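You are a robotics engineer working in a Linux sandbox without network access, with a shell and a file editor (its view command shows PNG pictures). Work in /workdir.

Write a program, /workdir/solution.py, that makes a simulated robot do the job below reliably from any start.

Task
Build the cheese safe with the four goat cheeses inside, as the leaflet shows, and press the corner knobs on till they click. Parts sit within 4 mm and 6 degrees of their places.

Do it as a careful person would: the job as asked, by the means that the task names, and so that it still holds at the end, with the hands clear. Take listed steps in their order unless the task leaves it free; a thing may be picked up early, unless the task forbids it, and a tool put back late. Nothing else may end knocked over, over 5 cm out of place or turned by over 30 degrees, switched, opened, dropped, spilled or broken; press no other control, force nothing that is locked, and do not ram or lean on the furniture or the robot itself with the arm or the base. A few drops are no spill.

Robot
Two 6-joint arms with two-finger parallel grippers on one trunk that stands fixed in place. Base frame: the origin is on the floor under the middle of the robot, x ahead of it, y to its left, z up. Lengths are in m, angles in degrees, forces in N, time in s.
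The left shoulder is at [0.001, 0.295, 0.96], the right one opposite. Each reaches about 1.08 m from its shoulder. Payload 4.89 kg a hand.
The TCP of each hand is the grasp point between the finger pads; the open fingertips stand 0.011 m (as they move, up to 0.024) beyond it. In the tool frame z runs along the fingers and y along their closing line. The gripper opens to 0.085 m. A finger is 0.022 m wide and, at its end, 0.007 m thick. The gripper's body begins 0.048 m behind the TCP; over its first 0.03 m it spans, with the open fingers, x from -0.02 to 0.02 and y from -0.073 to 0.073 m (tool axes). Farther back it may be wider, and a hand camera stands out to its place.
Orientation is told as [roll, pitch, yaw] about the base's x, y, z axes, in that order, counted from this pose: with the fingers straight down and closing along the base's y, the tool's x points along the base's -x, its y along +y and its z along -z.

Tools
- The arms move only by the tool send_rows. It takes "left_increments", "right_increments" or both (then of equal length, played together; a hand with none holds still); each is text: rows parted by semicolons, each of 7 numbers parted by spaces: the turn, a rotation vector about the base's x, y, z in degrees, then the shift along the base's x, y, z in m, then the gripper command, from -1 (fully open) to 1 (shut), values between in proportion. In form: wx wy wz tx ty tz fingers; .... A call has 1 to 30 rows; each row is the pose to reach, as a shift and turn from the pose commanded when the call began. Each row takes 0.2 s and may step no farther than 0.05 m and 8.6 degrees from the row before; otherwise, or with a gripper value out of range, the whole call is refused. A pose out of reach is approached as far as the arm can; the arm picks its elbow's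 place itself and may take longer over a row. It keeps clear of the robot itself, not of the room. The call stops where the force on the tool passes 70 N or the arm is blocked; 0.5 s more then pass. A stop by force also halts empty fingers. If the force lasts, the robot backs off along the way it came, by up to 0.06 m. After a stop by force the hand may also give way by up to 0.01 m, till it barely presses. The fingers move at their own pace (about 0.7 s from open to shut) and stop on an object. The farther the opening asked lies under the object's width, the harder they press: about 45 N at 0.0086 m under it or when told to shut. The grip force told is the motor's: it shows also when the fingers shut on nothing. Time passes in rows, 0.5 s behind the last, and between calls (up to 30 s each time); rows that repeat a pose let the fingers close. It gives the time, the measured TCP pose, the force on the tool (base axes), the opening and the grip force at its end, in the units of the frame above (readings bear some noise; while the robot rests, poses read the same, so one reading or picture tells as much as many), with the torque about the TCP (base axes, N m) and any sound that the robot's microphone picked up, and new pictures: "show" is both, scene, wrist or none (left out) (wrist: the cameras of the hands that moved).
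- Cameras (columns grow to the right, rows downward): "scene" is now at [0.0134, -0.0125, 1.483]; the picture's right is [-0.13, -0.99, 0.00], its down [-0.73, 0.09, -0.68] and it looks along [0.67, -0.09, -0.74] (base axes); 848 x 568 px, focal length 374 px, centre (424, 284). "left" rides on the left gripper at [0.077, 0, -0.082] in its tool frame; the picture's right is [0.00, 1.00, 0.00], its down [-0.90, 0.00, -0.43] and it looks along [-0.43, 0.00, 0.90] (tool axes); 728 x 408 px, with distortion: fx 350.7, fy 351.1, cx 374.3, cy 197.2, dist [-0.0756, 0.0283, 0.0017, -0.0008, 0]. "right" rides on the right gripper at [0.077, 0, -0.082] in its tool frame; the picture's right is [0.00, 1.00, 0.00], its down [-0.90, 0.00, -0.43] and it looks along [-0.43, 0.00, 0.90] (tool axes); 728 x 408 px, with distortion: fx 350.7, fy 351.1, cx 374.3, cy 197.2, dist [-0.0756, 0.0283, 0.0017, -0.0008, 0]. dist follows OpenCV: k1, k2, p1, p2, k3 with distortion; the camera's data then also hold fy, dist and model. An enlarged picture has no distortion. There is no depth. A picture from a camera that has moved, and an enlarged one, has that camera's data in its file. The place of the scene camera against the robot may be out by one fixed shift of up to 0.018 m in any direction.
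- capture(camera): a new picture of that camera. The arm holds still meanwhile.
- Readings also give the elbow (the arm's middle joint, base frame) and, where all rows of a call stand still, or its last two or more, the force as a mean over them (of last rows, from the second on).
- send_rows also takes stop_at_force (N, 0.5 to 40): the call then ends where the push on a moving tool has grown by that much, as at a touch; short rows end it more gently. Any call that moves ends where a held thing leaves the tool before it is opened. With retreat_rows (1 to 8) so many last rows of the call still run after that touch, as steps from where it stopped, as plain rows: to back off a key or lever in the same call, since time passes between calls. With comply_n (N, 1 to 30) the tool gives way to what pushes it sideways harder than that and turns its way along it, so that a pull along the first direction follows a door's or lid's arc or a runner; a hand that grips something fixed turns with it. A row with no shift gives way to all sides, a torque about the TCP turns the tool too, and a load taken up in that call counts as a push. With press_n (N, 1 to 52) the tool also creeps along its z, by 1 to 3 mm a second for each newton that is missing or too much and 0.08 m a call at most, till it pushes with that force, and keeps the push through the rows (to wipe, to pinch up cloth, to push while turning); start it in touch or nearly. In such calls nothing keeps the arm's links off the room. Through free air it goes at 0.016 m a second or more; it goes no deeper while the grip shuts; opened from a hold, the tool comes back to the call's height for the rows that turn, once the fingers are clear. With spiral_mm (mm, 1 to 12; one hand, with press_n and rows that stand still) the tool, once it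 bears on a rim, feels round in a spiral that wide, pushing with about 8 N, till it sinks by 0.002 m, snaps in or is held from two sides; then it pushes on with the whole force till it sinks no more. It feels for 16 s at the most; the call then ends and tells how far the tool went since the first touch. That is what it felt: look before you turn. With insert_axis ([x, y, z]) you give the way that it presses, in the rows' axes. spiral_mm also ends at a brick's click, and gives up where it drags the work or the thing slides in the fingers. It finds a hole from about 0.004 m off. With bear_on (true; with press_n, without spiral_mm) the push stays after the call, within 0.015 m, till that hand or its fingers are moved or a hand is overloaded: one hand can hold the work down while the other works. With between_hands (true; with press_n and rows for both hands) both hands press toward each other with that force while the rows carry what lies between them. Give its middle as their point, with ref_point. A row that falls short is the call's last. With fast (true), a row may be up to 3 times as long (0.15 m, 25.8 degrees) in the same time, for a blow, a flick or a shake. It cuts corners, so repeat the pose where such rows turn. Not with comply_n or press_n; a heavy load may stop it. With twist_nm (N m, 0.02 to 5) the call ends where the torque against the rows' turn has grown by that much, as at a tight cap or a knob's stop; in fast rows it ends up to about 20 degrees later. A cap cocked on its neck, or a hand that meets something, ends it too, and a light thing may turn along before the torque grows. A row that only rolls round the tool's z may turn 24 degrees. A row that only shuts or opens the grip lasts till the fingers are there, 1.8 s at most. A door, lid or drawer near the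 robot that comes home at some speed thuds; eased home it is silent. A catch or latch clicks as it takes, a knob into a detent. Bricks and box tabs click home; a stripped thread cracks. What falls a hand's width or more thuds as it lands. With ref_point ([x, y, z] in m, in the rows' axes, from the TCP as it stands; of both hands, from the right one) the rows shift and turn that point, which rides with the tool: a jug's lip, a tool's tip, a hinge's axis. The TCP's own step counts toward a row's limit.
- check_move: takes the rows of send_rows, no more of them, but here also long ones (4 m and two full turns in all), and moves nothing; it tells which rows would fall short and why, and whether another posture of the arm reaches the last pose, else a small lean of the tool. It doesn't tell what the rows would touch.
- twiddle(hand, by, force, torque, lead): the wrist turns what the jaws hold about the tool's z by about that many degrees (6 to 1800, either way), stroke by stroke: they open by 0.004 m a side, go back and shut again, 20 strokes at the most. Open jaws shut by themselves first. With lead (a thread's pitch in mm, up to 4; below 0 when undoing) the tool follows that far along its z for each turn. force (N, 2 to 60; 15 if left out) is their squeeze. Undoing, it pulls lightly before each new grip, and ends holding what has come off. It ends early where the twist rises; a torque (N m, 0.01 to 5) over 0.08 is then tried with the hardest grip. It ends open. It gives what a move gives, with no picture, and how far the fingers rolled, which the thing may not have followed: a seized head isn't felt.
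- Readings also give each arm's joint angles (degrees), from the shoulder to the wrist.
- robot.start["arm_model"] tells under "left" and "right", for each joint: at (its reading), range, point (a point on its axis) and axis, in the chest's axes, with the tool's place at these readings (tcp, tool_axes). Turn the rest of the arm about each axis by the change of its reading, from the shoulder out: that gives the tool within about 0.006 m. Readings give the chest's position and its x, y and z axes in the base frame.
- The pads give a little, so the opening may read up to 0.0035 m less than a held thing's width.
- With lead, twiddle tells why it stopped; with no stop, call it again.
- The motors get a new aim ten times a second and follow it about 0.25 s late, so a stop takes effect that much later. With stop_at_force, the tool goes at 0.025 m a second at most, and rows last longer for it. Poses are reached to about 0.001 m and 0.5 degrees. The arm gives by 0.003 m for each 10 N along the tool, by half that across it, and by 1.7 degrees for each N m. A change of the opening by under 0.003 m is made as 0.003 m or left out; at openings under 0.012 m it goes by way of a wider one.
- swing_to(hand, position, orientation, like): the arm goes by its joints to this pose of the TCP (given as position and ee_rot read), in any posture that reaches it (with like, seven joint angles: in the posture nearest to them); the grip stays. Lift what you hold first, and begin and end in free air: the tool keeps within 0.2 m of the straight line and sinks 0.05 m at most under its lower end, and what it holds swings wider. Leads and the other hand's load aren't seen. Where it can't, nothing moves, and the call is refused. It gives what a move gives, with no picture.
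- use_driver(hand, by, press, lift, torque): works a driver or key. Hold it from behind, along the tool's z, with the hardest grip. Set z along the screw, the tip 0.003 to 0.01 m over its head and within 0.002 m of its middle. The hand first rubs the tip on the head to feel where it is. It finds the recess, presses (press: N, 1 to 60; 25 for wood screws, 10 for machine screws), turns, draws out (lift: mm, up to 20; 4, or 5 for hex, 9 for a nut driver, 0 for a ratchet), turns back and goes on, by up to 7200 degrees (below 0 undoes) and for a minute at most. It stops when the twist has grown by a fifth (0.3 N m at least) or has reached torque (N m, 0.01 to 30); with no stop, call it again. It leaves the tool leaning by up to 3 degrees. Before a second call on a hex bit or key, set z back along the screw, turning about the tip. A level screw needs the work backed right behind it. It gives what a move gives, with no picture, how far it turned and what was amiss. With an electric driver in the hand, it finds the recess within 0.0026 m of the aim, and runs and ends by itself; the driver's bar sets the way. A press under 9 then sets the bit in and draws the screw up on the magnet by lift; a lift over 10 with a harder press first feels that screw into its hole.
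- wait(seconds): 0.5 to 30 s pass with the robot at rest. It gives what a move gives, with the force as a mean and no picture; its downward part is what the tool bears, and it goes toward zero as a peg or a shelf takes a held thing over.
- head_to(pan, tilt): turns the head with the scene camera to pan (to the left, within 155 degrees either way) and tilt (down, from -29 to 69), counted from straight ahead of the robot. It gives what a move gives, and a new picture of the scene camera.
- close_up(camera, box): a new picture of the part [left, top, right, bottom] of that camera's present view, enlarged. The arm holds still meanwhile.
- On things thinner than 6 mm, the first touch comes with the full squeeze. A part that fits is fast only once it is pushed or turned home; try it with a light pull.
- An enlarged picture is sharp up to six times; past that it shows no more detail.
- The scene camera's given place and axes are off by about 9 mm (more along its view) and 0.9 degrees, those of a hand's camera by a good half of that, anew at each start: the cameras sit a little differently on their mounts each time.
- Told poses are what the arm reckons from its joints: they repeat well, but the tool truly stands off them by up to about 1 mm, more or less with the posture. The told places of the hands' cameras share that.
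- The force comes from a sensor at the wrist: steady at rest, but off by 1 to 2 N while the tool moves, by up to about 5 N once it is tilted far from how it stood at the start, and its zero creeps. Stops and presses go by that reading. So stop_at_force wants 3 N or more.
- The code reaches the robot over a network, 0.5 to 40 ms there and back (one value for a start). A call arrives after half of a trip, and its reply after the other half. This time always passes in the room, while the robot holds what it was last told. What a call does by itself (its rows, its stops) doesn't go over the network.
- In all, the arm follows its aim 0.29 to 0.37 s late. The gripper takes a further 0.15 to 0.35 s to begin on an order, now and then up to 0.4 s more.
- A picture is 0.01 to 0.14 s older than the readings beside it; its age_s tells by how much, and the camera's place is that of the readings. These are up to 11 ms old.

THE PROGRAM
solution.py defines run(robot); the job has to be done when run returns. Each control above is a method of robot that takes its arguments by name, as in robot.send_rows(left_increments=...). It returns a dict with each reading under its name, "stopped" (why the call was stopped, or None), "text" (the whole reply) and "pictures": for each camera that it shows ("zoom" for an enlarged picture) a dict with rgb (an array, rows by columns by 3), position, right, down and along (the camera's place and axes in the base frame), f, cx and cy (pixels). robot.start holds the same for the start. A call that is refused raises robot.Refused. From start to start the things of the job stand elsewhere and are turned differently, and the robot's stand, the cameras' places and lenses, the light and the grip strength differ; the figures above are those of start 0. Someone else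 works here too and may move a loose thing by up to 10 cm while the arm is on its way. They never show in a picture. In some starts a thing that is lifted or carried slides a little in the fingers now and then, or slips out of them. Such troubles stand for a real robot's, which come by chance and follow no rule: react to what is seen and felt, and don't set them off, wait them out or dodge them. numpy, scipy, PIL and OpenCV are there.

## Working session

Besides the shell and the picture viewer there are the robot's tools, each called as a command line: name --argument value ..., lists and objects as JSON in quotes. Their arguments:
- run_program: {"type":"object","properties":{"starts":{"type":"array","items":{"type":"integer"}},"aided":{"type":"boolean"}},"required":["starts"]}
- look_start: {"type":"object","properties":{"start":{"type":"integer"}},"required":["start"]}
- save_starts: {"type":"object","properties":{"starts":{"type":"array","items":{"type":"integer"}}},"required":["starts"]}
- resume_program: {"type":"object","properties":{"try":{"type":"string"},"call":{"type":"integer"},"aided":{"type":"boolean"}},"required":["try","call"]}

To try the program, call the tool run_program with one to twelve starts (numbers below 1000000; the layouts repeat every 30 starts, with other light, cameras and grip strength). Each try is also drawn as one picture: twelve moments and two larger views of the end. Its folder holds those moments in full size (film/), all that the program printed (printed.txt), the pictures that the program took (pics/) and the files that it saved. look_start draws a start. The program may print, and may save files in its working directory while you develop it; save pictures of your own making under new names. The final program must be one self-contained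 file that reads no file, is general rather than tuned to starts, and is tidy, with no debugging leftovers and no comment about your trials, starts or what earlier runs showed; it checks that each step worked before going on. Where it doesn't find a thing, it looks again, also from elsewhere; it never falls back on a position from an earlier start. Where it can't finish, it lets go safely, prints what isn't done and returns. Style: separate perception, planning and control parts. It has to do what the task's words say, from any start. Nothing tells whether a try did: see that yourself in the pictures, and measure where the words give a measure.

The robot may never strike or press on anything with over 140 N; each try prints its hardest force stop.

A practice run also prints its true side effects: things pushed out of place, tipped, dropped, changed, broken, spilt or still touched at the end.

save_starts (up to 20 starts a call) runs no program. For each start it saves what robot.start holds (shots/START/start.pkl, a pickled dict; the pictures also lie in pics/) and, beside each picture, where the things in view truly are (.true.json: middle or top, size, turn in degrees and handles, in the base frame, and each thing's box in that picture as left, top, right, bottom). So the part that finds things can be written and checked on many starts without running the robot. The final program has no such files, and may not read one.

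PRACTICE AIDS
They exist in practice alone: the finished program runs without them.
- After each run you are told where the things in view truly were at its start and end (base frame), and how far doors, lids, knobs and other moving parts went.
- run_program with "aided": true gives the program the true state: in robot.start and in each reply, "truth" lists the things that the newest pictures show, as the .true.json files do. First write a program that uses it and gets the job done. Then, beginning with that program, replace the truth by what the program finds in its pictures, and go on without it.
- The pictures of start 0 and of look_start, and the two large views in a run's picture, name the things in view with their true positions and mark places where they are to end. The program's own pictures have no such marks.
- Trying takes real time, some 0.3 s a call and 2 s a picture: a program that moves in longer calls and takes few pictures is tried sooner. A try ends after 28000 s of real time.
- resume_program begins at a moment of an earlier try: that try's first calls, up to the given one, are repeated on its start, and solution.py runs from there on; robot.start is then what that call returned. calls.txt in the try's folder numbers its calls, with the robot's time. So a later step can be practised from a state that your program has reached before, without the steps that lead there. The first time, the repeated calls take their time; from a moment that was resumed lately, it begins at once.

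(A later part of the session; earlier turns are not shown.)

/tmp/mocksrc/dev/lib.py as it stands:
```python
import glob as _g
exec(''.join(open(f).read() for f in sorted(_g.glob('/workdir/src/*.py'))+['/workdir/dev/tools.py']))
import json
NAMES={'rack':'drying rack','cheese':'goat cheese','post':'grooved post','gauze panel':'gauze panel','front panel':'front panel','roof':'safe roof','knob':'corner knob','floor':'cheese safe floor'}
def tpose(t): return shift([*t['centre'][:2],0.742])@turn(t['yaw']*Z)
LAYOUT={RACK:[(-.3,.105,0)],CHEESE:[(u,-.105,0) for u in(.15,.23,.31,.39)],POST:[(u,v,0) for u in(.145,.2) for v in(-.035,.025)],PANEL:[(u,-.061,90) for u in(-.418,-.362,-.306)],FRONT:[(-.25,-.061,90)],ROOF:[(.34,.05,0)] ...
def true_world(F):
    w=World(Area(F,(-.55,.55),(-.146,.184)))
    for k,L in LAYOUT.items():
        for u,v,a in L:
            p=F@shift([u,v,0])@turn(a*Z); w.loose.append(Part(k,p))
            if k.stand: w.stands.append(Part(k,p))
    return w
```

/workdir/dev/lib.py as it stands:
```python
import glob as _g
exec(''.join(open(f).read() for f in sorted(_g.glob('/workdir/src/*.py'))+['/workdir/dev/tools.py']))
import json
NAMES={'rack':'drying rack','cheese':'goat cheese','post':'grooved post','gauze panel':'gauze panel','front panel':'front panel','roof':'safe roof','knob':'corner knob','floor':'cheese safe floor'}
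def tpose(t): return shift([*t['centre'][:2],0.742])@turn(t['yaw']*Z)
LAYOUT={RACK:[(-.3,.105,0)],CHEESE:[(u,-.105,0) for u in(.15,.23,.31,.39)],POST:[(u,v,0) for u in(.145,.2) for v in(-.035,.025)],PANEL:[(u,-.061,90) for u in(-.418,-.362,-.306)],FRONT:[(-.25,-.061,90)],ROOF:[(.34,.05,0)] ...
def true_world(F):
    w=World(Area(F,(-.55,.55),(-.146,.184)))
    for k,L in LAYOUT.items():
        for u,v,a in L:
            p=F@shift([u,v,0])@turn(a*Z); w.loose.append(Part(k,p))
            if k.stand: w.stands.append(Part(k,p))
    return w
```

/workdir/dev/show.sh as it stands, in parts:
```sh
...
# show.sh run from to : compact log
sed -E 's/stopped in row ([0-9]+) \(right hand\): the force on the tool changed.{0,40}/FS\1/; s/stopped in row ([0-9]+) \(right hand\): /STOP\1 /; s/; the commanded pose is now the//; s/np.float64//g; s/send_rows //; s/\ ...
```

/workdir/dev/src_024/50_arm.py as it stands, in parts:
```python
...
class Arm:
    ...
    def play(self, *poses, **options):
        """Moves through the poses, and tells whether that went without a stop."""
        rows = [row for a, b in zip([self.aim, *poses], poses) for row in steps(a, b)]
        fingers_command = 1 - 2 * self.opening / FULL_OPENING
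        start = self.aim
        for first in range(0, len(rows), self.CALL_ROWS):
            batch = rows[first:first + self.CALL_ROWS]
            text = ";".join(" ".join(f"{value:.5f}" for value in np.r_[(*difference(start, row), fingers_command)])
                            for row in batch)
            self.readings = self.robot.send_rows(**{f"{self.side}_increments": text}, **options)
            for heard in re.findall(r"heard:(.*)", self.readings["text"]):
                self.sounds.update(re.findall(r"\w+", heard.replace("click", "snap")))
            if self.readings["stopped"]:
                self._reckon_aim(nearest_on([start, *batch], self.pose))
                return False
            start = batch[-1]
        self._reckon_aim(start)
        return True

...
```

```bash
cd /workdir && f(){ sed -n "$1p" runs/024_start360/log.txt | sed -E 's/stopped in row ([0-9]+) \(right hand\): the force on the tool changed.{0,40}/FS\1/; s/stopped in row ([0-9]+) \(right hand\): /STOP\1 /; s/; the commanded pose is now the//; s/np.float64//g; s/send_rows //; s/\{.stop_at_force.: ([0-9]+)\}/f\1/; s/ M \[[^]]*\]//' | grep -v -E "capture$|knock|option|guesses|catches" | cut -c1-175; }; f 263,790 | grep -v -E "^   #[0-9]+ [0-9.]+ [nL][0-9]+  .* 0\.[0-9] *$" | grep -v "^ suspect.* q 0.[0-5]" | head -190
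```

```text
DROPPED ('post', 0) at 0.16 [-0.      0.0422  0.127 ]
 MISHAP the post has slipped out of the fingers
 placed post 0 q 0.18/285 (1.0 -2.9 0.2 mm; 0.2 -0.0 -0.5) err(-104.4 -97.4 16.7; yaw 65.1 tilt 90)
 placed post 1 q 0.15/465 (1.4 -0.7 0.1 mm; 0.1 -0.1 -0.4) err(-39.2 70.3 11.5; yaw 90.1 tilt 0)
 placed post 2 q 0.11/636 (0.0 -1.8 0.3 mm; 0.1 -0.0 -0.1) err(-45.6 -52.6 16.7; yaw -114.9 tilt 90)
 placed post 3 q 0.08/624 (-1.8 -2.7 0.3 mm; 0.0 -0.1 -0.2) err(-52.6 -104.4 16.7; yaw -24.9 tilt 90)
== call 94 t 194 cpu 54 built 5
 suspect post q 0.72/1515 uvh [0.0284 0.0202 0.0779] tilt 90 yaw 52 err [-2.1 -0.7  5. ] true tilt 90
 fallen post rough 0.60 q 0.60 [633. 621.] moved (4.5 1.8 0.5 mm; -0.1 0.5 -2.4) uvh [0.0306 0.0239 0.0744] tilt 90 yaw 52 err [2.  0.4 1.4] true tilt 90
 fallen post rough 0.39 q 0.37 [600. 579.] moved (5.8 3.3 -5.0 mm; -0.7 -2.5 2.1) uvh [0.0136 0.0304 0.0732] tilt 79 yaw -117 err [-5.4 17.   0.2] true tilt 90
 suspect post q 0.88/4272 uvh [0.0294 0.0228 0.0736] tilt 90 yaw -128 err [0.4 0.5 0.6] true tilt 90
 fallen post rough 0.80 q 0.80 [852. 840.] moved (0.4 -0.2 -0.1 mm; -0.1 0.0 -0.9) uvh [0.0295 0.0227 0.074 ] tilt 90 yaw -127 err [0.4 0.4 1.1] true tilt 90
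  meeting 21.8914 0.02 20.0 71.2528 [-0.     -0.0163  0.028 ]
 catch post cost 22 lean 1 slant (0.0 0.0 0.0 mm; 0.0 0.0 0.0) grip [ 0.0163 -0.      0.109 ] tilt 90
 fallen post rough 0.86 q 0.96 [1057.] moved (-1.0 0.1 -0.4 mm; 0.1 0.5 -0.2) uvh [0.0297 0.0225 0.0737] tilt 89 yaw -106 err [0.4 0.  0.8] true tilt 90
   #121 254.2 n3 f4 [0.8616, -0.2419, 0.8324] [-1.1, -0.4, 96.6] F [1.0, -0.3, 0.9] w 0.0316 0.0  
   #122 255.7 n1  [0.8616, -0.2419, 0.8323] [-1.1, -0.4, 96.6] F [1.1, -0.2, 0.9] w 0.02 26.6  
  meeting 21.8925 0.02 20.0 71.2528 [-0.     -0.0163  0.028 ]
   #123 261.4 n23  [0.6581, -0.0544, 1.0434] [18.9, 6.9, -18.6] F [0.8, 1.1, -0.3] w 0.02 26.5  
 held post q 0.99/1427 vs grip (-1.2 0.6 0.1 mm; 0.3 0.5 0.1) err(0.2 0.0 0.5; yaw -2.0 tilt 97)
   #126 268.8 L2 f4 [0.5874, -0.0085, 1.042] [-71.2, 6.5, -18.5] F [0.2, 0.6, -0.9] w 0.0552 0.1  
   #127 270.5 L1  [0.5873, -0.0085, 1.042] [-71.2, 6.5, -18.5] F [0.3, 0.7, -0.9] w 0.02 26.9  
   #131 281.2 L25  [0.6171, -0.0277, 0.9815] [-89.5, -89.7, 44.5] F [0.2, -0.4, -0.1] w 0.02 27.1  
 fallen post rough 0.80 q 0.81 [390. 489.] moved (-0.8 -1.4 0.8 mm; 0.3 0.3 90.2) uvh [-0.3037  0.0206  0.2908] tilt 0 yaw 0 err [-0.   1.1  0.8] true tilt 0
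  job post 0 0 90 0 223.6817
  job post 0 0 180 0 226.244
  job post 0 0 0 0 228.1817
  job post 0 0 270 0 232.6817
 fallen post rough 0.83 q 0.91 [477.] moved (0.4 -0.3 -0.1 mm; -0.0 -0.3 -90.3) uvh [-0.3035  0.0205  0.2907] tilt 0 yaw -90 err [0.1 1.  0.8] true tilt 0
   #140 297.6 L11  [0.6136, -0.0393, 0.9802] [-81.5, -89.6, 81.5] F [0.2, -0.7, 1.1] w 0.02 26.9  
 fallen post rough 0.83 q 0.83 [378. 477.] moved (0.1 0.6 0.4 mm; -0.0 -0.2 -90.4) uvh [-0.3033  0.0209  0.2899] tilt 0 yaw -45 err [-0.5  1.1  0.9] true tilt 0
  job post 3 0 180 0 236.74
  job post 3 0 90 0 238.7195
 fallen post rough 0.85 q 0.85 [471.] moved (-0.1 -0.0 -0.2 mm; 0.1 0.0 0.1) uvh [-0.3034  0.0208  0.2897] tilt 0 yaw -45 err [-0.6  1.1  0.7] true tilt 0
   #147 310.4 n3 f4 [0.6285, -0.0375, 1.086] [-0.2, 0.3, 90.0] F [1.1, 0.1, 0.6] w 0.0364 0.1  
   #148 311.9 n1  [0.6285, -0.0376, 1.0861] [-0.2, 0.3, 90.0] F [0.7, 0.1, 0.8] w 0.02 26.8  
   #151 320.7 n10  [0.8221, -0.1567, 0.9219] [0.0, 0.3, 46.4] F [0.9, 0.0, 1.1] w 0.0 19.9 STOP9 the held thing left the tool ['heard: thud']
 MISHAP the post has slipped out of the fingers
 placed post 0 q 0.20/279 (0.7 -3.1 0.2 mm; 0.2 -0.0 -0.7) err(83.6 -129.1 12.1; yaw 73.0 tilt 0)
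 placed post 1 q 0.12/468 (1.6 -0.3 0.0 mm; 0.1 -0.0 -0.5) err(-39.1 69.6 11.8; yaw 90.0 tilt 0)
 placed post 2 q 0.09/642 (0.3 -2.1 0.3 mm; 0.1 -0.0 0.0) err(69.6 -110.9 11.8; yaw -180.0 tilt 0)
 placed post 3 q 0.06/621 (-2.1 -0.9 0.4 mm; -0.0 -0.1 -0.1) err(-20.9 83.6 12.1; yaw -17.0 tilt 0)
== call 154 t 322 cpu 86 built 5
 suspect post q 0.90/1698 uvh [-0.1595  0.0542  0.0797] tilt 0 yaw -73 err [-0.4  0.8  1.7] true tilt 0
 suspect post q 0.66/1170 uvh [-0.0338 -0.1718 -0.0056] tilt 91 yaw -87 err [-222.2   30.1  -83.6] true tilt 0
 fallen post rough 0.88 q 0.88 [447. 492.] moved (0.4 0.3 0.3 mm; 0.0 -0.1 -0.6) uvh [-0.1592  0.0541  0.0799] tilt 0 yaw -74 err [-0.3  0.5  2. ] true tilt 0
  job post 3 0 180 0 105.8894
  job post 3 0 270 0 110.0469
 fallen post rough 0.88 q 0.89 [543.] moved (0.3 0.0 -0.3 mm; 0.1 -0.1 0.2) uvh [-0.1592  0.0539  0.0796] tilt 0 yaw -74 err [-0.4  0.4  1.7] true tilt 0
   #167 345.5 n3 f4 [0.7545, -0.1165, 0.8765] [0.0, 0.0, 61.2] F [1.2, 0.3, 1.5] w 0.036 0.0  
   #168 347.0 n1  [0.7545, -0.1165, 0.8765] [0.0, 0.1, 61.2] F [1.2, 0.6, 1.7] w 0.02 26.5  
   #169 349.4 n8  [0.8292, -0.1615, 0.9171] [0.0, 0.2, 45.3] F [1.3, 0.7, 0.4] w 0.02 26.7  
 held post q 0.87/806 vs grip (-1.2 0.3 -3.2 mm; 0.2 -1.1 0.1) err(-3.1 -0.2 -1.9; yaw -0.6 tilt 0)
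 safe q 0.99/823 err(-0.0 -0.1 0.3; yaw -0.0 tilt 0) part vs seat (-0.5 0.8 27.3 mm; 0.2 -1.4 0.4)
   #171 351.7 n4  [0.8263, -0.164, 0.9208] [0.1, -1.0, 44.8] F [1.0, 0.3, 0.6] w 0.02 26.9  
 held post q 0.91/816 vs grip (0.8 0.2 0.5 mm; 0.1 0.0 0.0) err(-2.5 -0.5 -1.6; yaw -0.1 tilt 1)
 safe q 1.00/826 err(-0.1 -0.3 0.3; yaw 0.0 tilt 0) part vs seat (1.0 0.7 31.6 mm; 0.2 -0.2 -0.2)
   #173 354.4 n2 f8 [0.827, -0.1634, 0.8876] [0.0, -1.5, 44.8] F [2.3, 0.7, 2.1] w 0.02 26.5 FS2
  gap post (0, 0) -0.0016
 placed post 3 q 0.90/507 (-0.2 -0.1 0.0 mm; -0.0 -0.0 0.2) err(-0.4 -0.3 0.7; yaw -0.1 tilt 0)
 placed cheese 0 q 0.91/171 (-0.2 0.6 -0.2 mm; 0.0 0.0 0.0) err(0.3 -0.5 0.9; yaw -19.0 tilt 0)
 placed cheese 1 q 0.96/165 (0.2 0.3 -0.1 mm; 0.0 -0.0 0.0) err(-0.2 -0.5 0.8; yaw -16.0 tilt 0)
 placed cheese 2 q 0.97/120 (-0.2 0.2 -0.1 mm; -0.0 0.0 0.0) err(0.5 -0.2 0.9; yaw -2.0 tilt 0)
 placed cheese 3 q 1.00/159 (0.3 0.3 -0.1 mm; -0.0 0.0 0.0) err(-0.4 -0.3 0.9; yaw -17.0 tilt 0)
== call 177 t 358 cpu 91 built 6
  job post 0 0 90 15 141.3581
  job post 0 0 0 20 144.14
  job post 0 0 180 -20 147.2492
  job post 0 0 270 -15 147.5207
  facings post [119, 89, 1, 43] False
 loose post q 0.87/378 (0.1 -0.0 -0.0 mm; 0.0 0.0 0.4) err(0.0 0.9 0.9; yaw -0.1 tilt 0)
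   #180 366.0 n3 f4 [0.9864, -0.3927, 0.875] [0.0, -14.8, 45.0] F [0.9, -0.3, 1.9] w 0.0364 0.0  
   #181 367.3 n1  [0.9864, -0.3927, 0.8751] [0.0, -14.8, 45.0] F [0.8, 0.1, 2.0] w 0.02 27.1  
   #183 372.0 n1  [0.872, -0.2411, 0.9726] [-0.3, -14.9, 45.0] F [1.8, 0.3, 2.6] w 0.0092 26.8  
DROPPED ('post', 1) at 0.23 [0.0127 0.0529 0.0979]
 MISHAP the post has slipped out of the fingers
 placed post 0 q 0.18/282 (1.0 -3.3 0.2 mm; 0.2 -0.0 -0.5) err(-1.5 -120.9 32.8; yaw -141.9 tilt 116)
 placed post 1 q 0.13/471 (0.9 -1.0 0.1 mm; 0.1 0.0 -0.4) err(-39.3 69.9 11.5; yaw 90.1 tilt 0)
 placed post 2 q 0.08/636 (-0.6 -1.7 0.4 mm; 0.1 -0.1 0.0) err(69.9 -110.7 11.5; yaw -179.9 tilt 0)
 placed post 3 q 0.87/666 (-3.0 -0.3 0.8 mm; -0.1 -0.3 0.2) err(2.0 -0.1 -0.1; yaw 0.1 tilt 1)
== call 186 t 374 cpu 94 built 5
 suspect post q 0.98/1836 uvh [-0.0737  0.0464  0.0576] tilt 116 yaw 141 err [0.2 0.7 0.7] true tilt 116
 fallen post rough 0.93 q 0.93 [543. 615.] moved (0.2 0.1 -0.1 mm; 0.1 -0.0 89.5) uvh [-0.0738  0.0466  0.0578] tilt 116 yaw 93 err [0.3 0.8 0.9] true tilt 116
  meeting 40.6878 0.0173 20.0 77.3 [-0.0163  0.      0.028 ]
 catch post cost 51 lean 29 slant (0.0 -6.3 0.8 mm; -15.0 0.0 0.0) grip [-0.     -0.0158  0.1048] tilt 105
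 fallen post rough 0.92 q 0.94 [675.] moved (0.2 0.1 0.7 mm; -0.3 0.0 -0.2) uvh [-0.074   0.0462  0.0571] tilt 116 yaw 94 err [-0.1  0.7  0.1] true tilt 116
   #199 401.4 n3 f4 [0.7817, -0.1675, 0.801] [-25.2, -15.4, -28.8] F [1.5, 0.1, 1.6] w 0.0324 0.1  
   #200 402.7 n1  [0.7816, -0.1675, 0.801] [-25.2, -15.4, -28.8] F [1.3, 0.2, 1.4] w 0.02 26.9  
  meeting 40.1578 0.0175 20.0 77.3 [-0.0163  0.      0.028 ]
   #201 408.6 n24  [0.6364, -0.0136, 1.0483] [-13.1, 15.4, -101.8] F [1.2, 0.1, 0.2] w 0.02 26.8  
 held post q 0.80/478 vs grip (-0.3 0.4 -0.1 mm; -0.1 0.3 -0.2) err(-0.0 -0.9 0.1; yaw -9.6 tilt 92)
   #204 417.0 L2 f4 [0.606, -0.0862, 1.0344] [-77.4, -0.6, 81.0] F [-0.3, -0.7, 1.2] w 0.0552 0.0  
   #205 418.5 L1  [0.606, -0.0861, 1.0344] [-77.6, -0.1, 81.0] F [0.5, -0.6, 1.6] w 0.0204 26.7  
   #209 427.6 L15  [0.6135, -0.0347, 0.9816] [130.3, -89.8, -145.4] F [0.3, -0.3, 0.7] w 0.02 26.7  
 fallen post rough 0.82 q 0.81 [375. 489.] moved (0.1 0.6 1.2 mm; 0.4 -0.5 -90.4) uvh [-0.3033  0.021   0.2913] tilt 1 yaw -61 err [-0.3  0.8  1.4] true tilt 1
  job post 3 0 180 0 232.719
  job post 3 0 0 0 240.7308
  job post 3 0 90 0 247.2229
  job post 3 0 270 0 248.2111
  meeting 22.1262 0.02 0.0 60.0 [ 0.0163 -0.      0.028 ]
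 catch post cost 16 lean 30 slant (0.0 0.0 0.0 mm; 0.0 0.0 0.0) grip [0.0082 0.     0.0961] tilt 30
 fallen post rough 0.68 q 0.81 [414.] moved (-0.0 0.0 -0.3 mm; -0.2 0.6 -0.0) uvh [-0.3027  0.0204  0.291 ] tilt 1 yaw -61 err [-0.3 -0.1  1.1] true tilt 1
   #216 461.1 n3 f4 [0.6267, -0.0473, 1.0505] [0.5, 30.8, -105.3] F [0.2, 0.8, 1.5] w 0.0316 0.0  
   #217 462.6 n1  [0.6267, -0.0473, 1.0505] [0.5, 30.8, -105.2] F [0.2, 0.8, 1.3] w 0.02 27.5  
  meeting 22.1569 0.02 0.0 59.9352 [ 0.0163 -0.      0.028 ]
   #220 476.0 n30  [0.6302, -0.0402, 1.0511] [0.1, 0.0, 120.0] F [1.0, 0.6, 0.9] w 0.02 26.2  
   #221 476.9 n1  [0.6302, -0.0402, 1.0511] [0.1, 0.0, 119.9] F [1.0, 0.2, 1.1] w 0.02 27.1  
 held post q 0.92/744 vs grip (1.8 0.3 -0.2 mm; 0.0 -0.5 0.0) err(1.5 -0.1 0.5; yaw -0.1 tilt 30)
   #224 484.5 L2 f4 [0.609, -0.0034, 0.9967] [0.2, -59.4, -60.4] F [0.8, 0.0, 0.1] w 0.0552 0.1  
   #225 486.2 L1  [0.609, -0.0033, 0.9966] [0.0, -59.4, -60.0] F [1.3, 0.1, -0.3] w 0.02 26.6  
   #229 495.3 L5  [0.6179, -0.0281, 0.9819] [49.2, -89.9, -94.2] F [0.3, -0.6, -0.7] w 0.02 26.8  
 fallen post rough 0.89 q 0.89 [531. 387.] moved (0.3 -0.1 1.2 mm; -0.0 -0.0 -90.2) uvh [-0.302   0.0205  0.2916] tilt 0 yaw 90 err [0.2 0.5 0.6] true tilt 0
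  job post 1 0 0 0 223.2349
  job post 1 0 90 0 225.7512
  job post 1 0 270 0 227.7349
  job post 1 0 180 0 232.2349
 fallen post rough 0.87 q 0.84 [357.] moved (0.1 0.1 0.0 mm; -0.1 0.1 -0.0) uvh [-0.3022  0.0207  0.2916] tilt 0 yaw 90 err [0.3 0.8 0.7] true tilt 0
   #236 509.8 n3 f4 [0.6296, -0.0393, 1.0885] [0.1, -0.2, 44.7] F [1.1, 0.6, 1.4] w 0.0364 0.1  
   #237 511.1 n1  [0.6296, -0.0393, 1.0885] [0.1, -0.2, 44.6] F [1.0, 0.5, 1.3] w 0.02 26.5  
   #240 522.4 n17  [0.8286, -0.3731, 0.9178] [-0.1, -0.3, 45.2] F [1.1, 0.5, 1.4] w 0.02 26.7  
 held post q 0.65/516 vs grip (-0.1 -0.1 -0.3 mm; -0.1 0.2 0.1) err(1.3 0.2 0.7; yaw -90.7 tilt 0)
 safe q 0.91/930 err(-0.1 1.3 0.3; yaw 0.1 tilt 0) part vs seat (-1.6 -0.0 31.1 mm; -0.2 0.3 0.2)
   #242 525.4 n2 f8 [0.8295, -0.373, 0.8872] [-0.2, -0.4, 45.2] F [0.9, 0.6, 3.0] w 0.02 27.1 FS2
  gap post (0, 0) 0.0005
 placed post 1 q 0.74/366 (0.2 -0.1 -0.4 mm; -0.1 -0.0 0.5) err(1.6 1.0 0.2; yaw -91.0 tilt 0)
 placed cheese 0 q 0.98/171 (-0.3 0.5 -0.2 mm; 0.0 0.0 0.0) err(0.1 -0.0 0.9; yaw -18.9 tilt 0)
 placed cheese 1 q 1.00/162 (0.1 0.3 -0.1 mm; 0.0 0.0 -0.0) err(-0.4 0.1 0.8; yaw -15.9 tilt 0)
 placed cheese 2 q 1.00/120 (-0.3 0.0 -0.1 mm; 0.0 0.0 0.0) err(0.2 0.3 0.8; yaw -1.9 tilt 0)
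 placed cheese 3 q 1.00/159 (0.7 -0.4 -0.2 mm; 0.0 0.0 0.0) err(-1.4 0.9 0.9; yaw -16.9 tilt 0)
== call 246 t 529 cpu 127 built 6
  job post 2 0 180 10 103.4975
  job post 2 0 90 -10 105.4903
  facings post [255, 139, 115, 186] False
 loose post q 0.96/627 (1.7 0.3 -0.1 mm; 0.0 0.0 0.0) err(-0.8 -0.2 1.6; yaw 0.2 tilt 0)
   #249 535.2 n3 f4 [0.8286, -0.1618, 0.8871] [0.2, -9.9, 45.1] F [0.8, 0.8, 1.3] w 0.0364 0.2  
   #250 536.5 n1  [0.8282, -0.1617, 0.8872] [0.0, -10.1, 45.2] F [0.8, 0.3, 0.8] w 0.02 26.9  
   #251 541.6 n21  [0.934, -0.2654, 0.9176] [0.1, -10.2, -45.0] F [0.9, 0.9, 1.0] w 0.02 27.0  
 held post q 0.89/971 vs grip (1.0 -0.1 0.3 mm; 0.0 -0.6 0.0) err(-0.6 0.0 1.3; yaw 0.0 tilt 0)
 safe q 0.75/1880 err(0.3 -0.2 0.2; yaw 0.1 tilt 0) part vs seat (1.0 -0.8 31.6 mm; -0.1 -0.4 -0.1)
   #253 544.2 n2 f8 [0.934, -0.2664, 0.8867] [0.1, -10.7, -44.9] F [1.9, 0.2, 2.3] w 0.02 26.6 FS2
  gap post (0, 0) 0.0008
 placed post 1 q 0.73/1121 (-1.4 -1.1 -0.3 mm; 0.0 -0.0 0.6) err(0.4 -0.0 0.9; yaw -91.0 tilt 0)
 placed post 2 q 0.96/606 (-0.3 0.1 0.1 mm; 0.0 0.0 0.2) err(-0.0 -0.5 1.0; yaw -0.0 tilt 0)
== call 255 t 546 cpu 127 built 7
  job post 0 0 0 0 89.1042
  job post 0 0 270 0 97.9997
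  job post 0 0 180 0 98.0408
  job post 0 0 90 0 98.4298
  facings post [155, 75, 39, 113] False
 loose post q 0.93/405 (0.9 -0.5 0.1 mm; 0.0 0.0 -0.1) err(0.8 0.9 1.1; yaw -0.1 tilt 0)
   #258 553.7 n3 f4 [0.907, -0.3949, 0.8762] [-0.1, 0.2, -44.8] F [0.8, 0.4, 1.0] w 0.0364 0.0  
   #259 555.2 n1  [0.907, -0.3949, 0.8761] [-0.1, 0.2, -45.3] F [0.8, 0.4, 1.0] w 0.02 26.4  
   #260 559.9 n17  [0.7226, -0.2673, 0.9179] [-0.1, 0.1, -44.9] F [0.8, 0.4, 0.9] w 0.02 27.0  
 held post q 0.72/513 vs grip (-0.2 0.6 -0.0 mm; 0.1 0.6 -0.0) err(1.5 0.5 0.9; yaw 0.1 tilt 0)
 safe q 0.72/977 err(0.7 0.3 0.4; yaw -0.0 tilt 0) part vs seat (-0.5 -0.4 31.2 mm; -0.0 0.5 0.1)
   #262 562.8 n2 f8 [0.7225, -0.2665, 0.8869] [-0.2, -0.8, -44.9] F [1.9, 0.4, 1.5] w 0.02 26.8 FS2
  gap post (0, 0) 0.0003
 placed post 0 q 0.80/369 (0.4 0.3 -0.4 mm; 0.1 -0.0 -0.4) err(1.3 0.7 0.7; yaw 0.0 tilt 0)
 placed post 1 q 0.96/552 (0.1 -0.7 0.2 mm; 0.0 -0.1 0.5) err(0.8 -0.0 0.6; yaw -91.0 tilt 0)
 placed post 2 q 0.98/333 (-0.6 -0.7 0.0 mm; -0.1 -0.1 -0.1) err(0.1 -0.9 0.7; yaw 0.0 tilt 0)
== call 264 t 565 cpu 130 built 8
  job post 3 0 0 5 158.0364
  job post 3 0 90 10 162.6253
  job post 3 0 180 -5 167.0257
  job post 3 0 270 -10 217.2965
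  facings post [145, 29, -6, 102] False
 loose post q 0.89/429 (0.9 -0.8 0.1 mm; 0.0 0.0 0.0) err(0.8 0.7 1.1; yaw -0.1 tilt 0)
   #267 572.4 n3 f4 [0.9452, -0.4334, 0.8754] [0.2, -5.0, -45.1] F [1.3, 0.5, 1.6] w 0.0364 0.0  
   #268 573.9 n1  [0.9454, -0.4333, 0.8765] [0.2, -5.0, -45.1] F [1.1, 0.6, 2.1] w 0.02 25.9  
   #269 578.9 n20  [0.8306, -0.1609, 0.9183] [-0.3, -5.0, -135.0] F [0.9, 0.9, 1.0] w 0.02 27.2  
 held post q 0.89/548 vs grip (0.1 0.2 0.3 mm; -0.1 0.4 -0.0) err(1.1 0.4 1.2; yaw -0.1 tilt 0)
 safe q 0.72/1957 err(0.6 -0.8 0.1; yaw 0.1 tilt 0) part vs seat (-1.0 0.2 31.5 mm; -0.3 0.4 -0.2)
   #271 581.5 n2 f8 [0.8302, -0.1605, 0.8873] [0.0, -5.4, -135.0] F [0.9, 0.9, 1.1] w 0.02 26.7 FS2
  gap post (0, 0) 0.0005
 placed post 0 q 0.99/591 (-0.2 -0.7 0.2 mm; 0.0 0.0 0.1) err(1.0 0.2 1.1; yaw -0.0 tilt 0)
 placed post 1 q 0.65/432 (-0.6 -0.7 -0.0 mm; -0.0 -0.0 0.4) err(0.1 0.4 0.8; yaw -91.0 tilt 0)
 placed post 2 q 0.83/837 (-0.9 0.4 -0.3 mm; -0.0 0.1 -0.2) err(0.2 -0.2 1.1; yaw -0.0 tilt 0)
 placed post 3 q 0.88/384 (0.6 -0.2 -0.1 mm; -0.1 -0.0 -0.4) err(0.4 0.4 1.4; yaw -0.0 tilt 0)
== call 273 t 584 cpu 132 built 9
  job gauze panel 0 0 180 0 222.3475
  job gauze panel 1 0 180 10 224.7803
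  job gauze panel 0 0 0 0 231.3475
  job gauze panel 1 180 0 10 233.3587
  facings gauze panel [291] False
 loose gauze panel q 0.93/760 (-0.5 0.1 -0.0 mm; 0.0 0.0 0.1) err(-0.6 0.3 0.6; yaw 0.1 tilt 0)
   #276 590.4 n3 f4 [0.5289, -0.0555, 0.8667] [0.2, -0.1, -135.1] F [1.6, 0.4, 1.1] w 0.0264 0.1  
   #277 591.7 n1  [0.5289, -0.0555, 0.8667] [0.2, -0.1, -135.1] F [1.3, 0.3, 1.2] w 0.0068 26.2  
   #278 597.2 n22  [0.8818, -0.3202, 1.0454] [-0.2, 0.0, -135.1] F [1.1, 1.1, -0.1] w 0.0068 27.2  
 held gauze panel q 0.93/742 vs grip (0.4 -0.2 -11.5 mm; 0.1 -0.2 0.2) err(-0.1 -0.0 -0.2; yaw 0.1 tilt 1)
 safe q 0.86/2217 err(-0.0 0.0 0.6; yaw 0.0 tilt 0) part vs seat (0.5 0.2 137.7 mm; 0.3 -0.2 0.1)
```

```bash
cd /workdir && cat > dev/lg.sh <<'EOF'
#!/bin/bash
# lg.sh RUN FROMLINE,TOLINE [width]
sed -n "$2p" /workdir/runs/$1/log.txt | sed -E 's/stopped in row ([0-9]+) \((right|left) hand\): the force on the tool changed.{0,40}/FS\1/; s/stopped in row ([0-9]+) \((right|left) hand\): /STOP\1 /; s/; the commanded pose is now the//; s/np.float64//g; s/send_rows //; s/\{.stop_at_force.: ([0-9]+)\}/f\1/; s/ M \[[^]]*\]//' | grep -v -E "capture$|option|  job|placed cheese" | grep -v -E "^   #[0-9]+ [0-9.]+ [nL][0-9]+  .* 0\.[0-9] *$" | cut -c1-${3:-175}
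EOF
chmod +x dev/lg.sh; n=$(grep -n "DROPPED ('post', 0)" runs/024_start362/log.txt | cut -d: -f1); dev/lg.sh 024_start362 $n,$((n+150)) | head -75; cat dev/replay.py; ls runs/024_start362/pics | head -3
```

```text
DROPPED ('post', 0) at 0.17 [ 0.0755 -0.0746  0.0425]
 MISHAP the post has slipped out of the fingers
 placed post 0 q 0.25/276 (2.5 -0.4 0.1 mm; 0.0 0.1 -0.3) err(-219.5 -35.0 10.7; yaw -0.4 tilt 4)
 placed post 1 q 0.09/471 (2.3 0.4 -0.1 mm; -0.0 -0.0 -0.2) err(-35.0 69.5 10.7; yaw 89.6 tilt 4)
 placed post 2 q 0.08/615 (-1.0 1.8 -0.2 mm; -0.0 0.1 0.2) err(77.1 -90.2 24.7; yaw 99.6 tilt 38)
 placed post 3 q 0.07/576 (1.3 -0.3 -0.2 mm; 0.0 0.1 -0.1) err(-90.2 -227.1 24.7; yaw -170.4 tilt 38)
== call 113 t 221 cpu 55 built 5
  knock front panel 0.7802 969.0 0.1281
  knock gauze panel 0.0 0.0 0.0
  knock gauze panel 1.0 24.0 0.1467
  knock gauze panel 0.0 0.0 0.0
  knock post 0.3834 1119.0 1.5497
  knock post 0.4458 1272.0 1.4443
  knock post 0.7714 1260.0 0.3019
  guesses post [0.7008 0.6936 0.6634]
 suspect post q 0.40/1473 uvh [ 0.15   -0.0191  0.0777] tilt 5 yaw -89 err [-4.2 -1.2 12.9] true tilt 38
 suspect post q 0.41/1434 uvh [ 0.1617 -0.0211  0.0505] tilt 177 yaw -36 err [  2.5 -11.  -14.2] true tilt 38
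 suspect post q 0.47/1410 uvh [ 0.1352 -0.0187  0.0737] tilt 157 yaw 156 err [-14.3   9.6   9. ] true tilt 38
 fallen post rough 0.52 q 0.52 [753. 342.] moved (3.6 1.8 0.2 mm; 1.1 -1.3 4.1) uvh [ 0.1337 -0.0177  0.0743] tilt 158 yaw 151 err [-14.7  11.3   9.6] true tilt 38
  knock front panel 0.8562 1998.5939 0.0681
  knock gauze panel 0.0 0.0 0.0
  knock gauze panel 0.875 168.0 0.1717
  knock gauze panel 0.0 0.0 0.0
  knock post 0.7979 1143.0 0.08
  guesses post [0.7876 0.786  0.7421]
 suspect post q 0.40/1980 uvh [ 0.1627 -0.0158  0.0287] tilt 6 yaw 62 err [  7.   -7.9 -36.1] true tilt 38
 suspect post q 0.35/2682 uvh [ 0.1559 -0.0251  0.0883] tilt 19 yaw 40 err [18.6  2.3  9.5] true tilt 4
 suspect post q 0.26/3138 uvh [ 0.1386 -0.0135  0.0756] tilt 4 yaw 156 err [-8.3 10.8 10.8] true tilt 38
  knock front panel 0.8302 318.0 0.4548
  knock gauze panel 0.0 0.0 0.0
  knock gauze panel 0.0 0.0 0.0
  knock gauze panel 0.0 0.0 0.0
  knock post 0.7628 1176.0 0.0807
  guesses post [0.8008 0.7843 0.7327]
 suspect post q 0.32/2916 uvh [ 0.1392 -0.017   0.0892] tilt 5 yaw -155 err [12.7 19.9 10.5] true tilt 4
 suspect post q 0.41/2316 uvh [ 0.1419 -0.02    0.0722] tilt 19 yaw -47 err [-10.5   3.9   7.5] true tilt 38
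 suspect post q 0.80/3996 uvh [ 0.1524 -0.0157  0.0659] tilt 38 yaw 80 err [-0.2 -0.6  1.2] true tilt 38
 fallen post rough 0.77 q 0.77 [738. 585.] moved (-0.2 0.7 0.2 mm; 0.1 -0.0 0.7) uvh [ 0.1519 -0.0159  0.0664] tilt 38 yaw 81 err [-0.6 -0.4  1.6] true tilt 38
  knock front panel 0.9032 1969.1229 0.0662
  knock gauze panel 0.929 1056.0 0.2492
  knock gauze panel 0.9036 1494.0 0.1143
  knock gauze panel 0.8503 1503.0 0.0948
  knock post 0.6714 639.0 0.1241
  guesses post [0.6007 0.5888 0.4641]
 suspect post q 0.84/1281 uvh [ 0.2053 -0.0372  0.0797] tilt 5 yaw 2 err [-0.3 -0.3  1. ] true tilt 5
 suspect post q 0.72/1284 uvh [ 0.145  -0.0396  0.0775] tilt 176 yaw 90 err [ 0.7 -0.1 -1.3] true tilt 4
 suspect post q 0.42/648 uvh [ 0.1616 -0.0345  0.0369] tilt 4 yaw 22 err [ -7.  -20.4 -27.8] true tilt 38
  knock front panel 0.8538 2374.0074 0.1455
  knock gauze panel 0.8849 2112.0 0.1466
  knock gauze panel 0.8627 2152.0358 0.2721
  knock gauze panel 0.8022 2229.0 0.2145
  knock post 0.0 0.0 0.0
  guesses post [0.5987 0.5884 0.4595]
 suspect post q 0.33/1116 uvh [ 0.2048 -0.0342  0.0953] tilt 5 yaw 104 err [ 1.5  2.1 16.6] true tilt 5
 suspect post q 0.39/606 uvh [ 0.1448 -0.0403  0.0955] tilt 3 yaw -15 err [ 0.1 -0.4 16.8] true tilt 4
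 suspect post q 0.27/621 uvh [ 0.1648 -0.0387  0.082 ] tilt 4 yaw 162 err [ 15.2 -13.5   3.3] true tilt 4
NOT FOUND post [([0.892, -0.419, 0.821], 4), ([0.937, -0.46, 0.821], 5), ([0.915, -0.407, 0.807], 38), ([0.977, -0.412, 0.82], 0)]
 fallen post rough 0.76 q 0.60 [546.] moved (-0.5 -1.0 -0.5 mm; 0.0 0.5 0.6) uvh [ 0.1525 -0.0157  0.0654] tilt 38 yaw 82 err [-0.  -0.6  0.7] true tilt 38
   #152 312.9 n3 f4 [0.9204, -0.467, 0.8699] [43.1, -29.9, 19.3] F [3.3, -4.0, -0.1] w 0.0369 1.1 FS2
   #153 314.0 n2 f4 [0.9208, -0.4665, 0.8695] [43.0, -29.9, 19.3] F [2.9, -2.9, -0.8] w 0.0372 1.7 FS1
 MISSED post [ 0.924  -0.4412  0.849 ]
  facings post [111, 82, -18, 22] False
  facings post [115, 85, -12, 22] False
  found post 0 0.7818 495.0 1
 loose post q 0.78/495 (0.1 -0.2 0.0 mm; 0.0 0.0 0.4) err(1.1 0.3 1.3; yaw -0.5 tilt 0)
   #157 323.3 n3 f4 [0.9755, -0.4146, 0.8755] [-0.1, -15.1, 44.4] F [0.7, -0.9, -0.2] w 0.0365 0.0  
   #158 324.5 n1  [0.9755, -0.4147, 0.8756] [-0.1, -15.1, 44.4] F [0.7, -0.9, -0.2] w 0.0201 32.1  
   #159 329.8 n20  [0.7104, -0.2894, 0.9171] [-0.1, -15.1, 44.4] F [0.7, -1.0, -1.7] w 0.0201 31.8  
 held post q 0.82/628 vs grip (-0.2 -0.5 0.2 mm; -0.5 0.2 -0.1) err(0.0 -0.0 1.0; yaw -0.7 tilt 0)
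 safe q 0.64/1086 err(0.1 1.9 0.3; yaw -0.4 tilt 0) part vs seat (-0.3 -2.3 31.3 mm; -0.7 0.1 -0.4)
   #161 332.9 n2 f8 [0.711, -0.2889, 0.8865] [-0.3, -15.7, 45.0] F [0.2, -1.4, 0.3] w 0.0201 32.2 FS2
  gap post (0, 0) 0.0008
 placed post 0 q 0.93/420 (-0.0 -0.1 -0.2 mm; -0.1 0.0 -0.1) err(0.4 2.2 0.5; yaw -0.3 tilt 0)
 placed post 1 q 0.24/882 (0.9 1.3 -0.3 mm; 0.1 -0.3 0.6) err(-32.9 68.6 10.5; yaw 89.7 tilt 4)
 placed post 2 q 0.06/342 (-0.1 0.0 -0.0 mm; -0.0 -0.0 -0.0) err(72.7 -93.0 29.5; yaw 112.7 tilt 44)
exec(open('/workdir/dev/data.py').read())
_h=open('/workdir/dev/harness.py').read(); exec(_h[:_h.index('class _Recorder')]); _S.verbose=True
class _B: pass
def restore(run,call):
    R,c=records(run); b=_B(); b.arm=_B(); _restore(b,{**c[call],'palette':c[-1]})
    def views(*ns):
        vs=[recview(R,n,b.arm.mount) for n in ns]; _S.truth=sum([v.truth or [] for v in vs],[]); return vs
    return b,views,R
000_left.json
000_left.png
000_right.json
```

```bash
cd /workdir && cat dev/data.py | head -60; grep -n "capture" runs/024_start360/log.txt | sed -n '55,66p;105,116p' | cut -c1-60
```

```text
exec(open('/workdir/dev/lib.py').read())
def wview(p,M=np.eye(4)):
    p=loadpic(p)
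    T=p['tool'] if 'tool' in p else frame(Rotation.from_euler('xyz',p['rot'],degrees=True).as_matrix(),p['tcp'])@DOWN
    v=View(p,M,[(fingers(round(p.get('width',0.085),3)),T)]); v.tool=T; v.truth=p.get('truth'); return v
def floor_of(tr): return tpose([t for t in tr if 'floor' in t['name']][0])
def load006(s):
    vs=[wview(f'/workdir/runs/006_start{s}/{n}.pkl') for n in('s0','s1','s2')]
    F=floor_of(sum([v.truth for v in vs],[]))
    def posed(v): return F@shift(v[:3])@turn(v[3:6])
    def mounted(v): return shift(v[6:9])@turn(v[9:])
    def sample(v,r):
        for w in vs: w.mount=mounted(v)
        return [EdgeSamples(w,FLOOR.shape,posed(v),(),r) for w in vs]
    v,q,l=adjust(sample,lambda v,g:g.predicted(posed(v),g.view.told@mounted(v)),(.0007,.0007,.0005,.2,.2,.3,.006,.006,.006,.7,.7,.7),(0.02,0.012,0.005,0.002,0.001))
    for w in vs: w.mount=mounted(v)
    near={n:wview(f'/workdir/runs/006_start{s}/{n}.pkl',mounted(v)) for n in('post','pan','knob','rack','ch1','ch2','ch3','ch4')}
    return levelled(posed(v)),vs,near
def load008(s):
    R,c=records(f'008_start{s}'); st=c[12]
    return st['floor'],[recview(R,n,st['mount']) for n in(4,6,8,10,12)],R,c
SURVEYS=[os.path.basename(p) for p in sorted(glob.glob('/workdir/runs/0*_start*')) if os.path.basename(p)[:3] in('008','010','011') or os.path.basename(p) in('009_start304','009_start306')]
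def survey_views(run):
    """Raw wrist views of a recorded survey (mount = identity), the true floor, and the records."""
    R,c=records(run); n=5 if run[:3] in('008','009') else 9
    idx=[i for i,e in enumerate(R) if e[0]=='capture' and e[1]['camera']=='right'][:n]
    tr=sum([R[i][2].get('truth') or [] for i in idx],[])
    return [recview(R,i) for i in idx],floor_of(tr),R
def true_mount(vs,F):
    def posed(v): return F@shift(v[:3])@turn(v[3:6])
    def mounted(v): return shift(v[6:9])@turn(v[9:])
    def sample(v,r):
        for w in vs: w.mount=mounted(v)
        return [EdgeSamples(w,FLOOR.shape,posed(v),(),r) for w in vs]
    v,q,l=adjust(sample,lambda v,g:g.predicted(posed(v),g.view.told@mounted(v)),(.0007,.0007,.00001,.2,.2,.4,.006,.006,.006,.7,.7,.7),(0.02,0.012,0.005,0.002,0.001))
    for w in vs: w.mount=mounted(v)
    return mounted(v),posed(v),q
def aligned(run):
    F,M=pickle.load(open('/workdir/dev/aligned.pkl','rb'))[run]; vs=survey_views(run)[0]
    for v,m in zip(vs,M): v.mount=m
    return vs,F
362:   #144 capture
368:   #146 capture
375:   #152 capture
378:   #154 capture
385:   #156 capture
387:   #158 capture
389:   #160 capture
402:   #162 capture
404:   #164 capture
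410:   #166 capture
415:   #170 capture
419:   #172 capture
677:   #293 capture
685:   #297 capture
699:   #301 capture
705:   #303 capture
707:   #305 capture
709:   #307 capture
718:   #309 capture
720:   #311 capture
723:   #313 capture
725:   #315 capture
728:   #317 capture
730:   #319 capture
```

```bash
cd /workdir && cat dev/harness.py | cut -c1-260
```

```text
# ---- development harness ----
import pickle as _pk, time as _time, traceback as _tb, base64 as _b64, zlib as _zl
np.set_printoptions(precision=4,suppress=True,linewidth=250)
_KINDS={k.name:k for k in (FLOOR,*LEAFLET_STEPS)}
_NAMES={'rack':'drying rack','cheese':'goat cheese','post':'grooved post','gauze panel':'gauze panel','front panel':'front panel','roof':'safe roof','knob':'corner knob','floor':'cheese safe floor'}
class _S: n=0; log=None; truth=[]; verbose=False; notes=[]; t=0; quiet=False; cpu=0
def _log(*a,show=False):
    s=' '.join(str(x) for x in a)
    if _S.log: _S.log.write(s+'\n'); _S.log.flush()
    if (show or _S.verbose) and not _S.quiet: print(s)
def _d(a,b):
    r,v=difference(a,b); R=a[:3,:3].T
    return '(%.1f %.1f %.1f mm; %.1f %.1f %.1f)'%(*(1000*R@v),*(R@r))
def _true(name,pose,kind=None):
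    k=_KINDS[name]; c=apply(pose,k.height/2*Z)
    T=[t for t in _S.truth if t['name']==_NAMES[name]]
    if not T: return ''
    t=min(T,key=lambda t:np.linalg.norm(c-t['centre']))
    e=1000*pose[:3,:3].T@(c-t['centre'])
    return 'err(%.1f %.1f %.1f; yaw %.1f tilt %s)'%(*e,(yaw_of(pose)-t['yaw']+180)%360-180,t['tilt'])
def _state(b):
    w=b.world
    return dict(mount=b.arm.mount,opening=b.arm.opening,strength=b.arm.strength,board=(w.board.pose,w.board.xs,w.board.ys),floor=w.floor,built=[(k.name,s) for k,s in w.built],
                loose=[(p.kind.name,p.pose) for p in w.loose if not p.views],stands=[(p.kind.name,p.pose) for p in w.stands],kin=b.planner.kinematics.__dict__,kin2=b.planner.helper.kinematics.__dict__,
                last=w.last_seen,dropped=b.dropped,proud=w.proud)
def _pack(p): return {getattr(k,'name',k):np.uint8(np.round(np.log(c/1e-7+1)*16)) for k,c in p.chances.items()}
def _restore(b,s):
    b.arm.mount=s['mount']; b.arm.opening=s['opening']; b.arm.strength=s.get('strength',45)
    w=b.world=World(Area(*s['board'])); w.floor=s['floor']; ks=[Kinematics.__new__(Kinematics) for _ in range(2)]
    ks[0].__dict__.update(s['kin']); ks[1].__dict__.update(s['kin2']); b.planner=Rescue(*ks,w)
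    w.built=[(_KINDS[k],i) for k,i in s['built']]; w.loose=[Part(_KINDS[k],p) for k,p in s['loose']]; w.stands=[Part(_KINDS[k],p) for k,p in s['stands']]
    w.last_seen=s['last']; b.dropped=s['dropped']; w.proud=s['proud']
    if 'palette' in s: w.palette=Palette.__new__(Palette); w.palette.chances={_KINDS.get(k,k):np.float32((np.exp(c/16)-1)*1e-7) for k,c in s['palette'].items()}
def _where(kind,pose,w):
    m=kind.shape.middle(pose); T=[t for t in _S.truth if t['name']==_NAMES[kind.name]]; s='uvh %s tilt %.0f yaw %.0f'%(apply(inverse(w.floor),m).round(4),tilt_of(pose),yaw_of(inverse(w.floor)@pose))
    if T:
        t=min(T,key=lambda t:np.linalg.norm(m-t['centre'])); s+=' err %s true tilt %s'%((1000*(m-t['centre'])).round(1),t['tilt'])
    return s
def note(tag,*a):
    _S.notes.append((_S.n,tag,*a))
    if tag=='checkpoint':
        if _S.rec: _pk.dump(('checkpoint',_S.n,_state(a[0])),_S.rec); _S.rec.flush()
        _log('== call',_S.n,'t %.0f cpu %.0f'%(_S.t,_time.process_time()),'built',len(a[0].world.built))
    elif tag=='mount': _log('mount',_d(np.eye(4),a[0]),'q %.2f'%a[1].quality,'floor',a[1].pose[:3,3],_true('floor',a[1].pose),show=True)
    elif tag=='surveyed':
        w=a[0]
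        if _S.rec: _pk.dump(('palette',-1,_pack(w.palette)),_S.rec)
        _log('found',{k.name[:5]:len(w.loose_parts(k)) for k in LEAFLET_STEPS},show=True)
        for p in w.loose: _log('  ',p.kind.name,(inverse(w.floor)@p.pose)[:3,3],round(yaw_of(inverse(w.floor)@p.pose),1),_true(p.kind.name,p.pose))
    elif tag=='loose': _log(' loose',a[0],'q %.2f/%.0f'%(a[1].quality,a[1].length),_d(a[2],a[1].pose),_true(a[0],a[1].pose))
    elif tag=='placed': _log(' placed',a[0],a[3],'q %.2f/%.0f'%(a[1].quality,a[1].length),_d(a[2],a[1].pose),_true(a[0],a[2]))
    elif tag=='held':
        job,held,tool,w=a; name=job.kind.name
        _log(' held',name,'q %.2f/%.0f'%(held.quality,held.length),'vs grip',_d(tool@inverse(job.grip),held.pose),_true(name,held.pose))
    elif tag=='safe':
        safe,job,tool=a
        _log(' safe q %.2f/%.0f'%(safe.quality,safe.length),_true('floor',safe.pose),'part vs seat',_d(safe.pose@job.seat,tool@inverse(job.grip)))
    elif tag=='route': pass
    elif tag=='suspects':
        for fit in a[0]: _log(' suspect',a[1].name,'q %.2f/%.0f'%(fit.quality,fit.length),_where(a[1],fit.pose,a[2]))
    elif tag=='fallen':
        part,rough,fit,w=a; _log(' fallen',part.kind.name,'rough %.2f q %.2f'%(rough.quality,fit.quality),fit.shown.round(),'moved',_d(part.pose,fit.pose),_where(part.kind,fit.pose,w))
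    elif tag=='catch': _log(' catch',a[0].kind.name,'cost %.0f lean %.0f slant %s'%(a[1],lean_of(a[2]),_d(np.eye(4),a[0].slant)),'grip',a[0].grip[:3,3],'tilt %.0f'%lean_of(a[0].grip))
    elif tag=='missed': _log(' MISSED',a[0].kind.name,a[1][:3,3],show=True)
    elif tag=='mishap': _log(' MISHAP',a[0])
    else: _log(' ',tag,*[round(float(x),4) if isinstance(x,(float,np.floating)) else x for x in a],show=False)
_S.rec=None
class _Recorder:
    def __init__(s,robot):
        s._r=robot; s.start=robot.start; s.Refused=robot.Refused; s._save('start',{},robot.start)
    def _save(s,name,kw,r):
        if r.get('truth'): _S.truth=r['truth']
        _S.t=r.get('t',_S.t)
        if _S.rec:
            q=dict(r); q['pictures']={c:{**p,'rgb':cv2.imencode('.png',np.ascontiguousarray(p['rgb']),[cv2.IMWRITE_PNG_COMPRESSION,1])[1]} for c,p in (r.get('pictures') or {}).items()}
            _pk.dump((name,kw,q),_S.rec); _S.rec.flush()
        if 'right_position' in r and name!='start':
            ex=[l for l in r['text'].split('\n') if not l.startswith(('left_','right_','chest','head','t:','right joints','left joints','stopped'))]
            h='left' if 'left_increments' in kw else 'right'; rows=kw.get(h+'_increments','').split(';')
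            _log('   #%d %.1f %s %s%d'%(_S.n,r['t'],name,'L' if h=='left' else 'n',len(rows)),{k:v for k,v in kw.items() if 'incr' not in k} or '',r[h+'_position'],r[h+'_ee_rot'],'F',r[h+'_ft_force'],'M',r[h+'_moment'],'w',r[h+'_gripper_width'],r[h+'_gripper_f
        elif name!='start': _log('   #%d %s'%(_S.n,name))
    def __getattr__(s,name):
        def call(**kw):
            _S.n+=1
            r=getattr(s._r,name)(**kw); s._save(name,kw,r); return r
        return call
_run=run
def run(robot):
    _S.log=open('log.txt','w'); _S.rec=open('rec.pkl','wb')
    if _RESUME:
        state=_pk.loads(_zl.decompress(_b64.b64decode(_RESUME)))
        def survey(b):
            _restore(b,state)
            if 'palette' in state: _pk.dump(('palette',-1,state['palette']),_S.rec)
        Builder.survey=survey
    try: _run(_Recorder(robot))
    except Exception: _log(_tb.format_exc(),show=True)
    except BaseException as e: _log('practice stop',type(e).__name__,show=True)
    _log('end: calls',_S.n,'t',_S.t,'cpu %.0f'%_time.process_time(),show=True)
```

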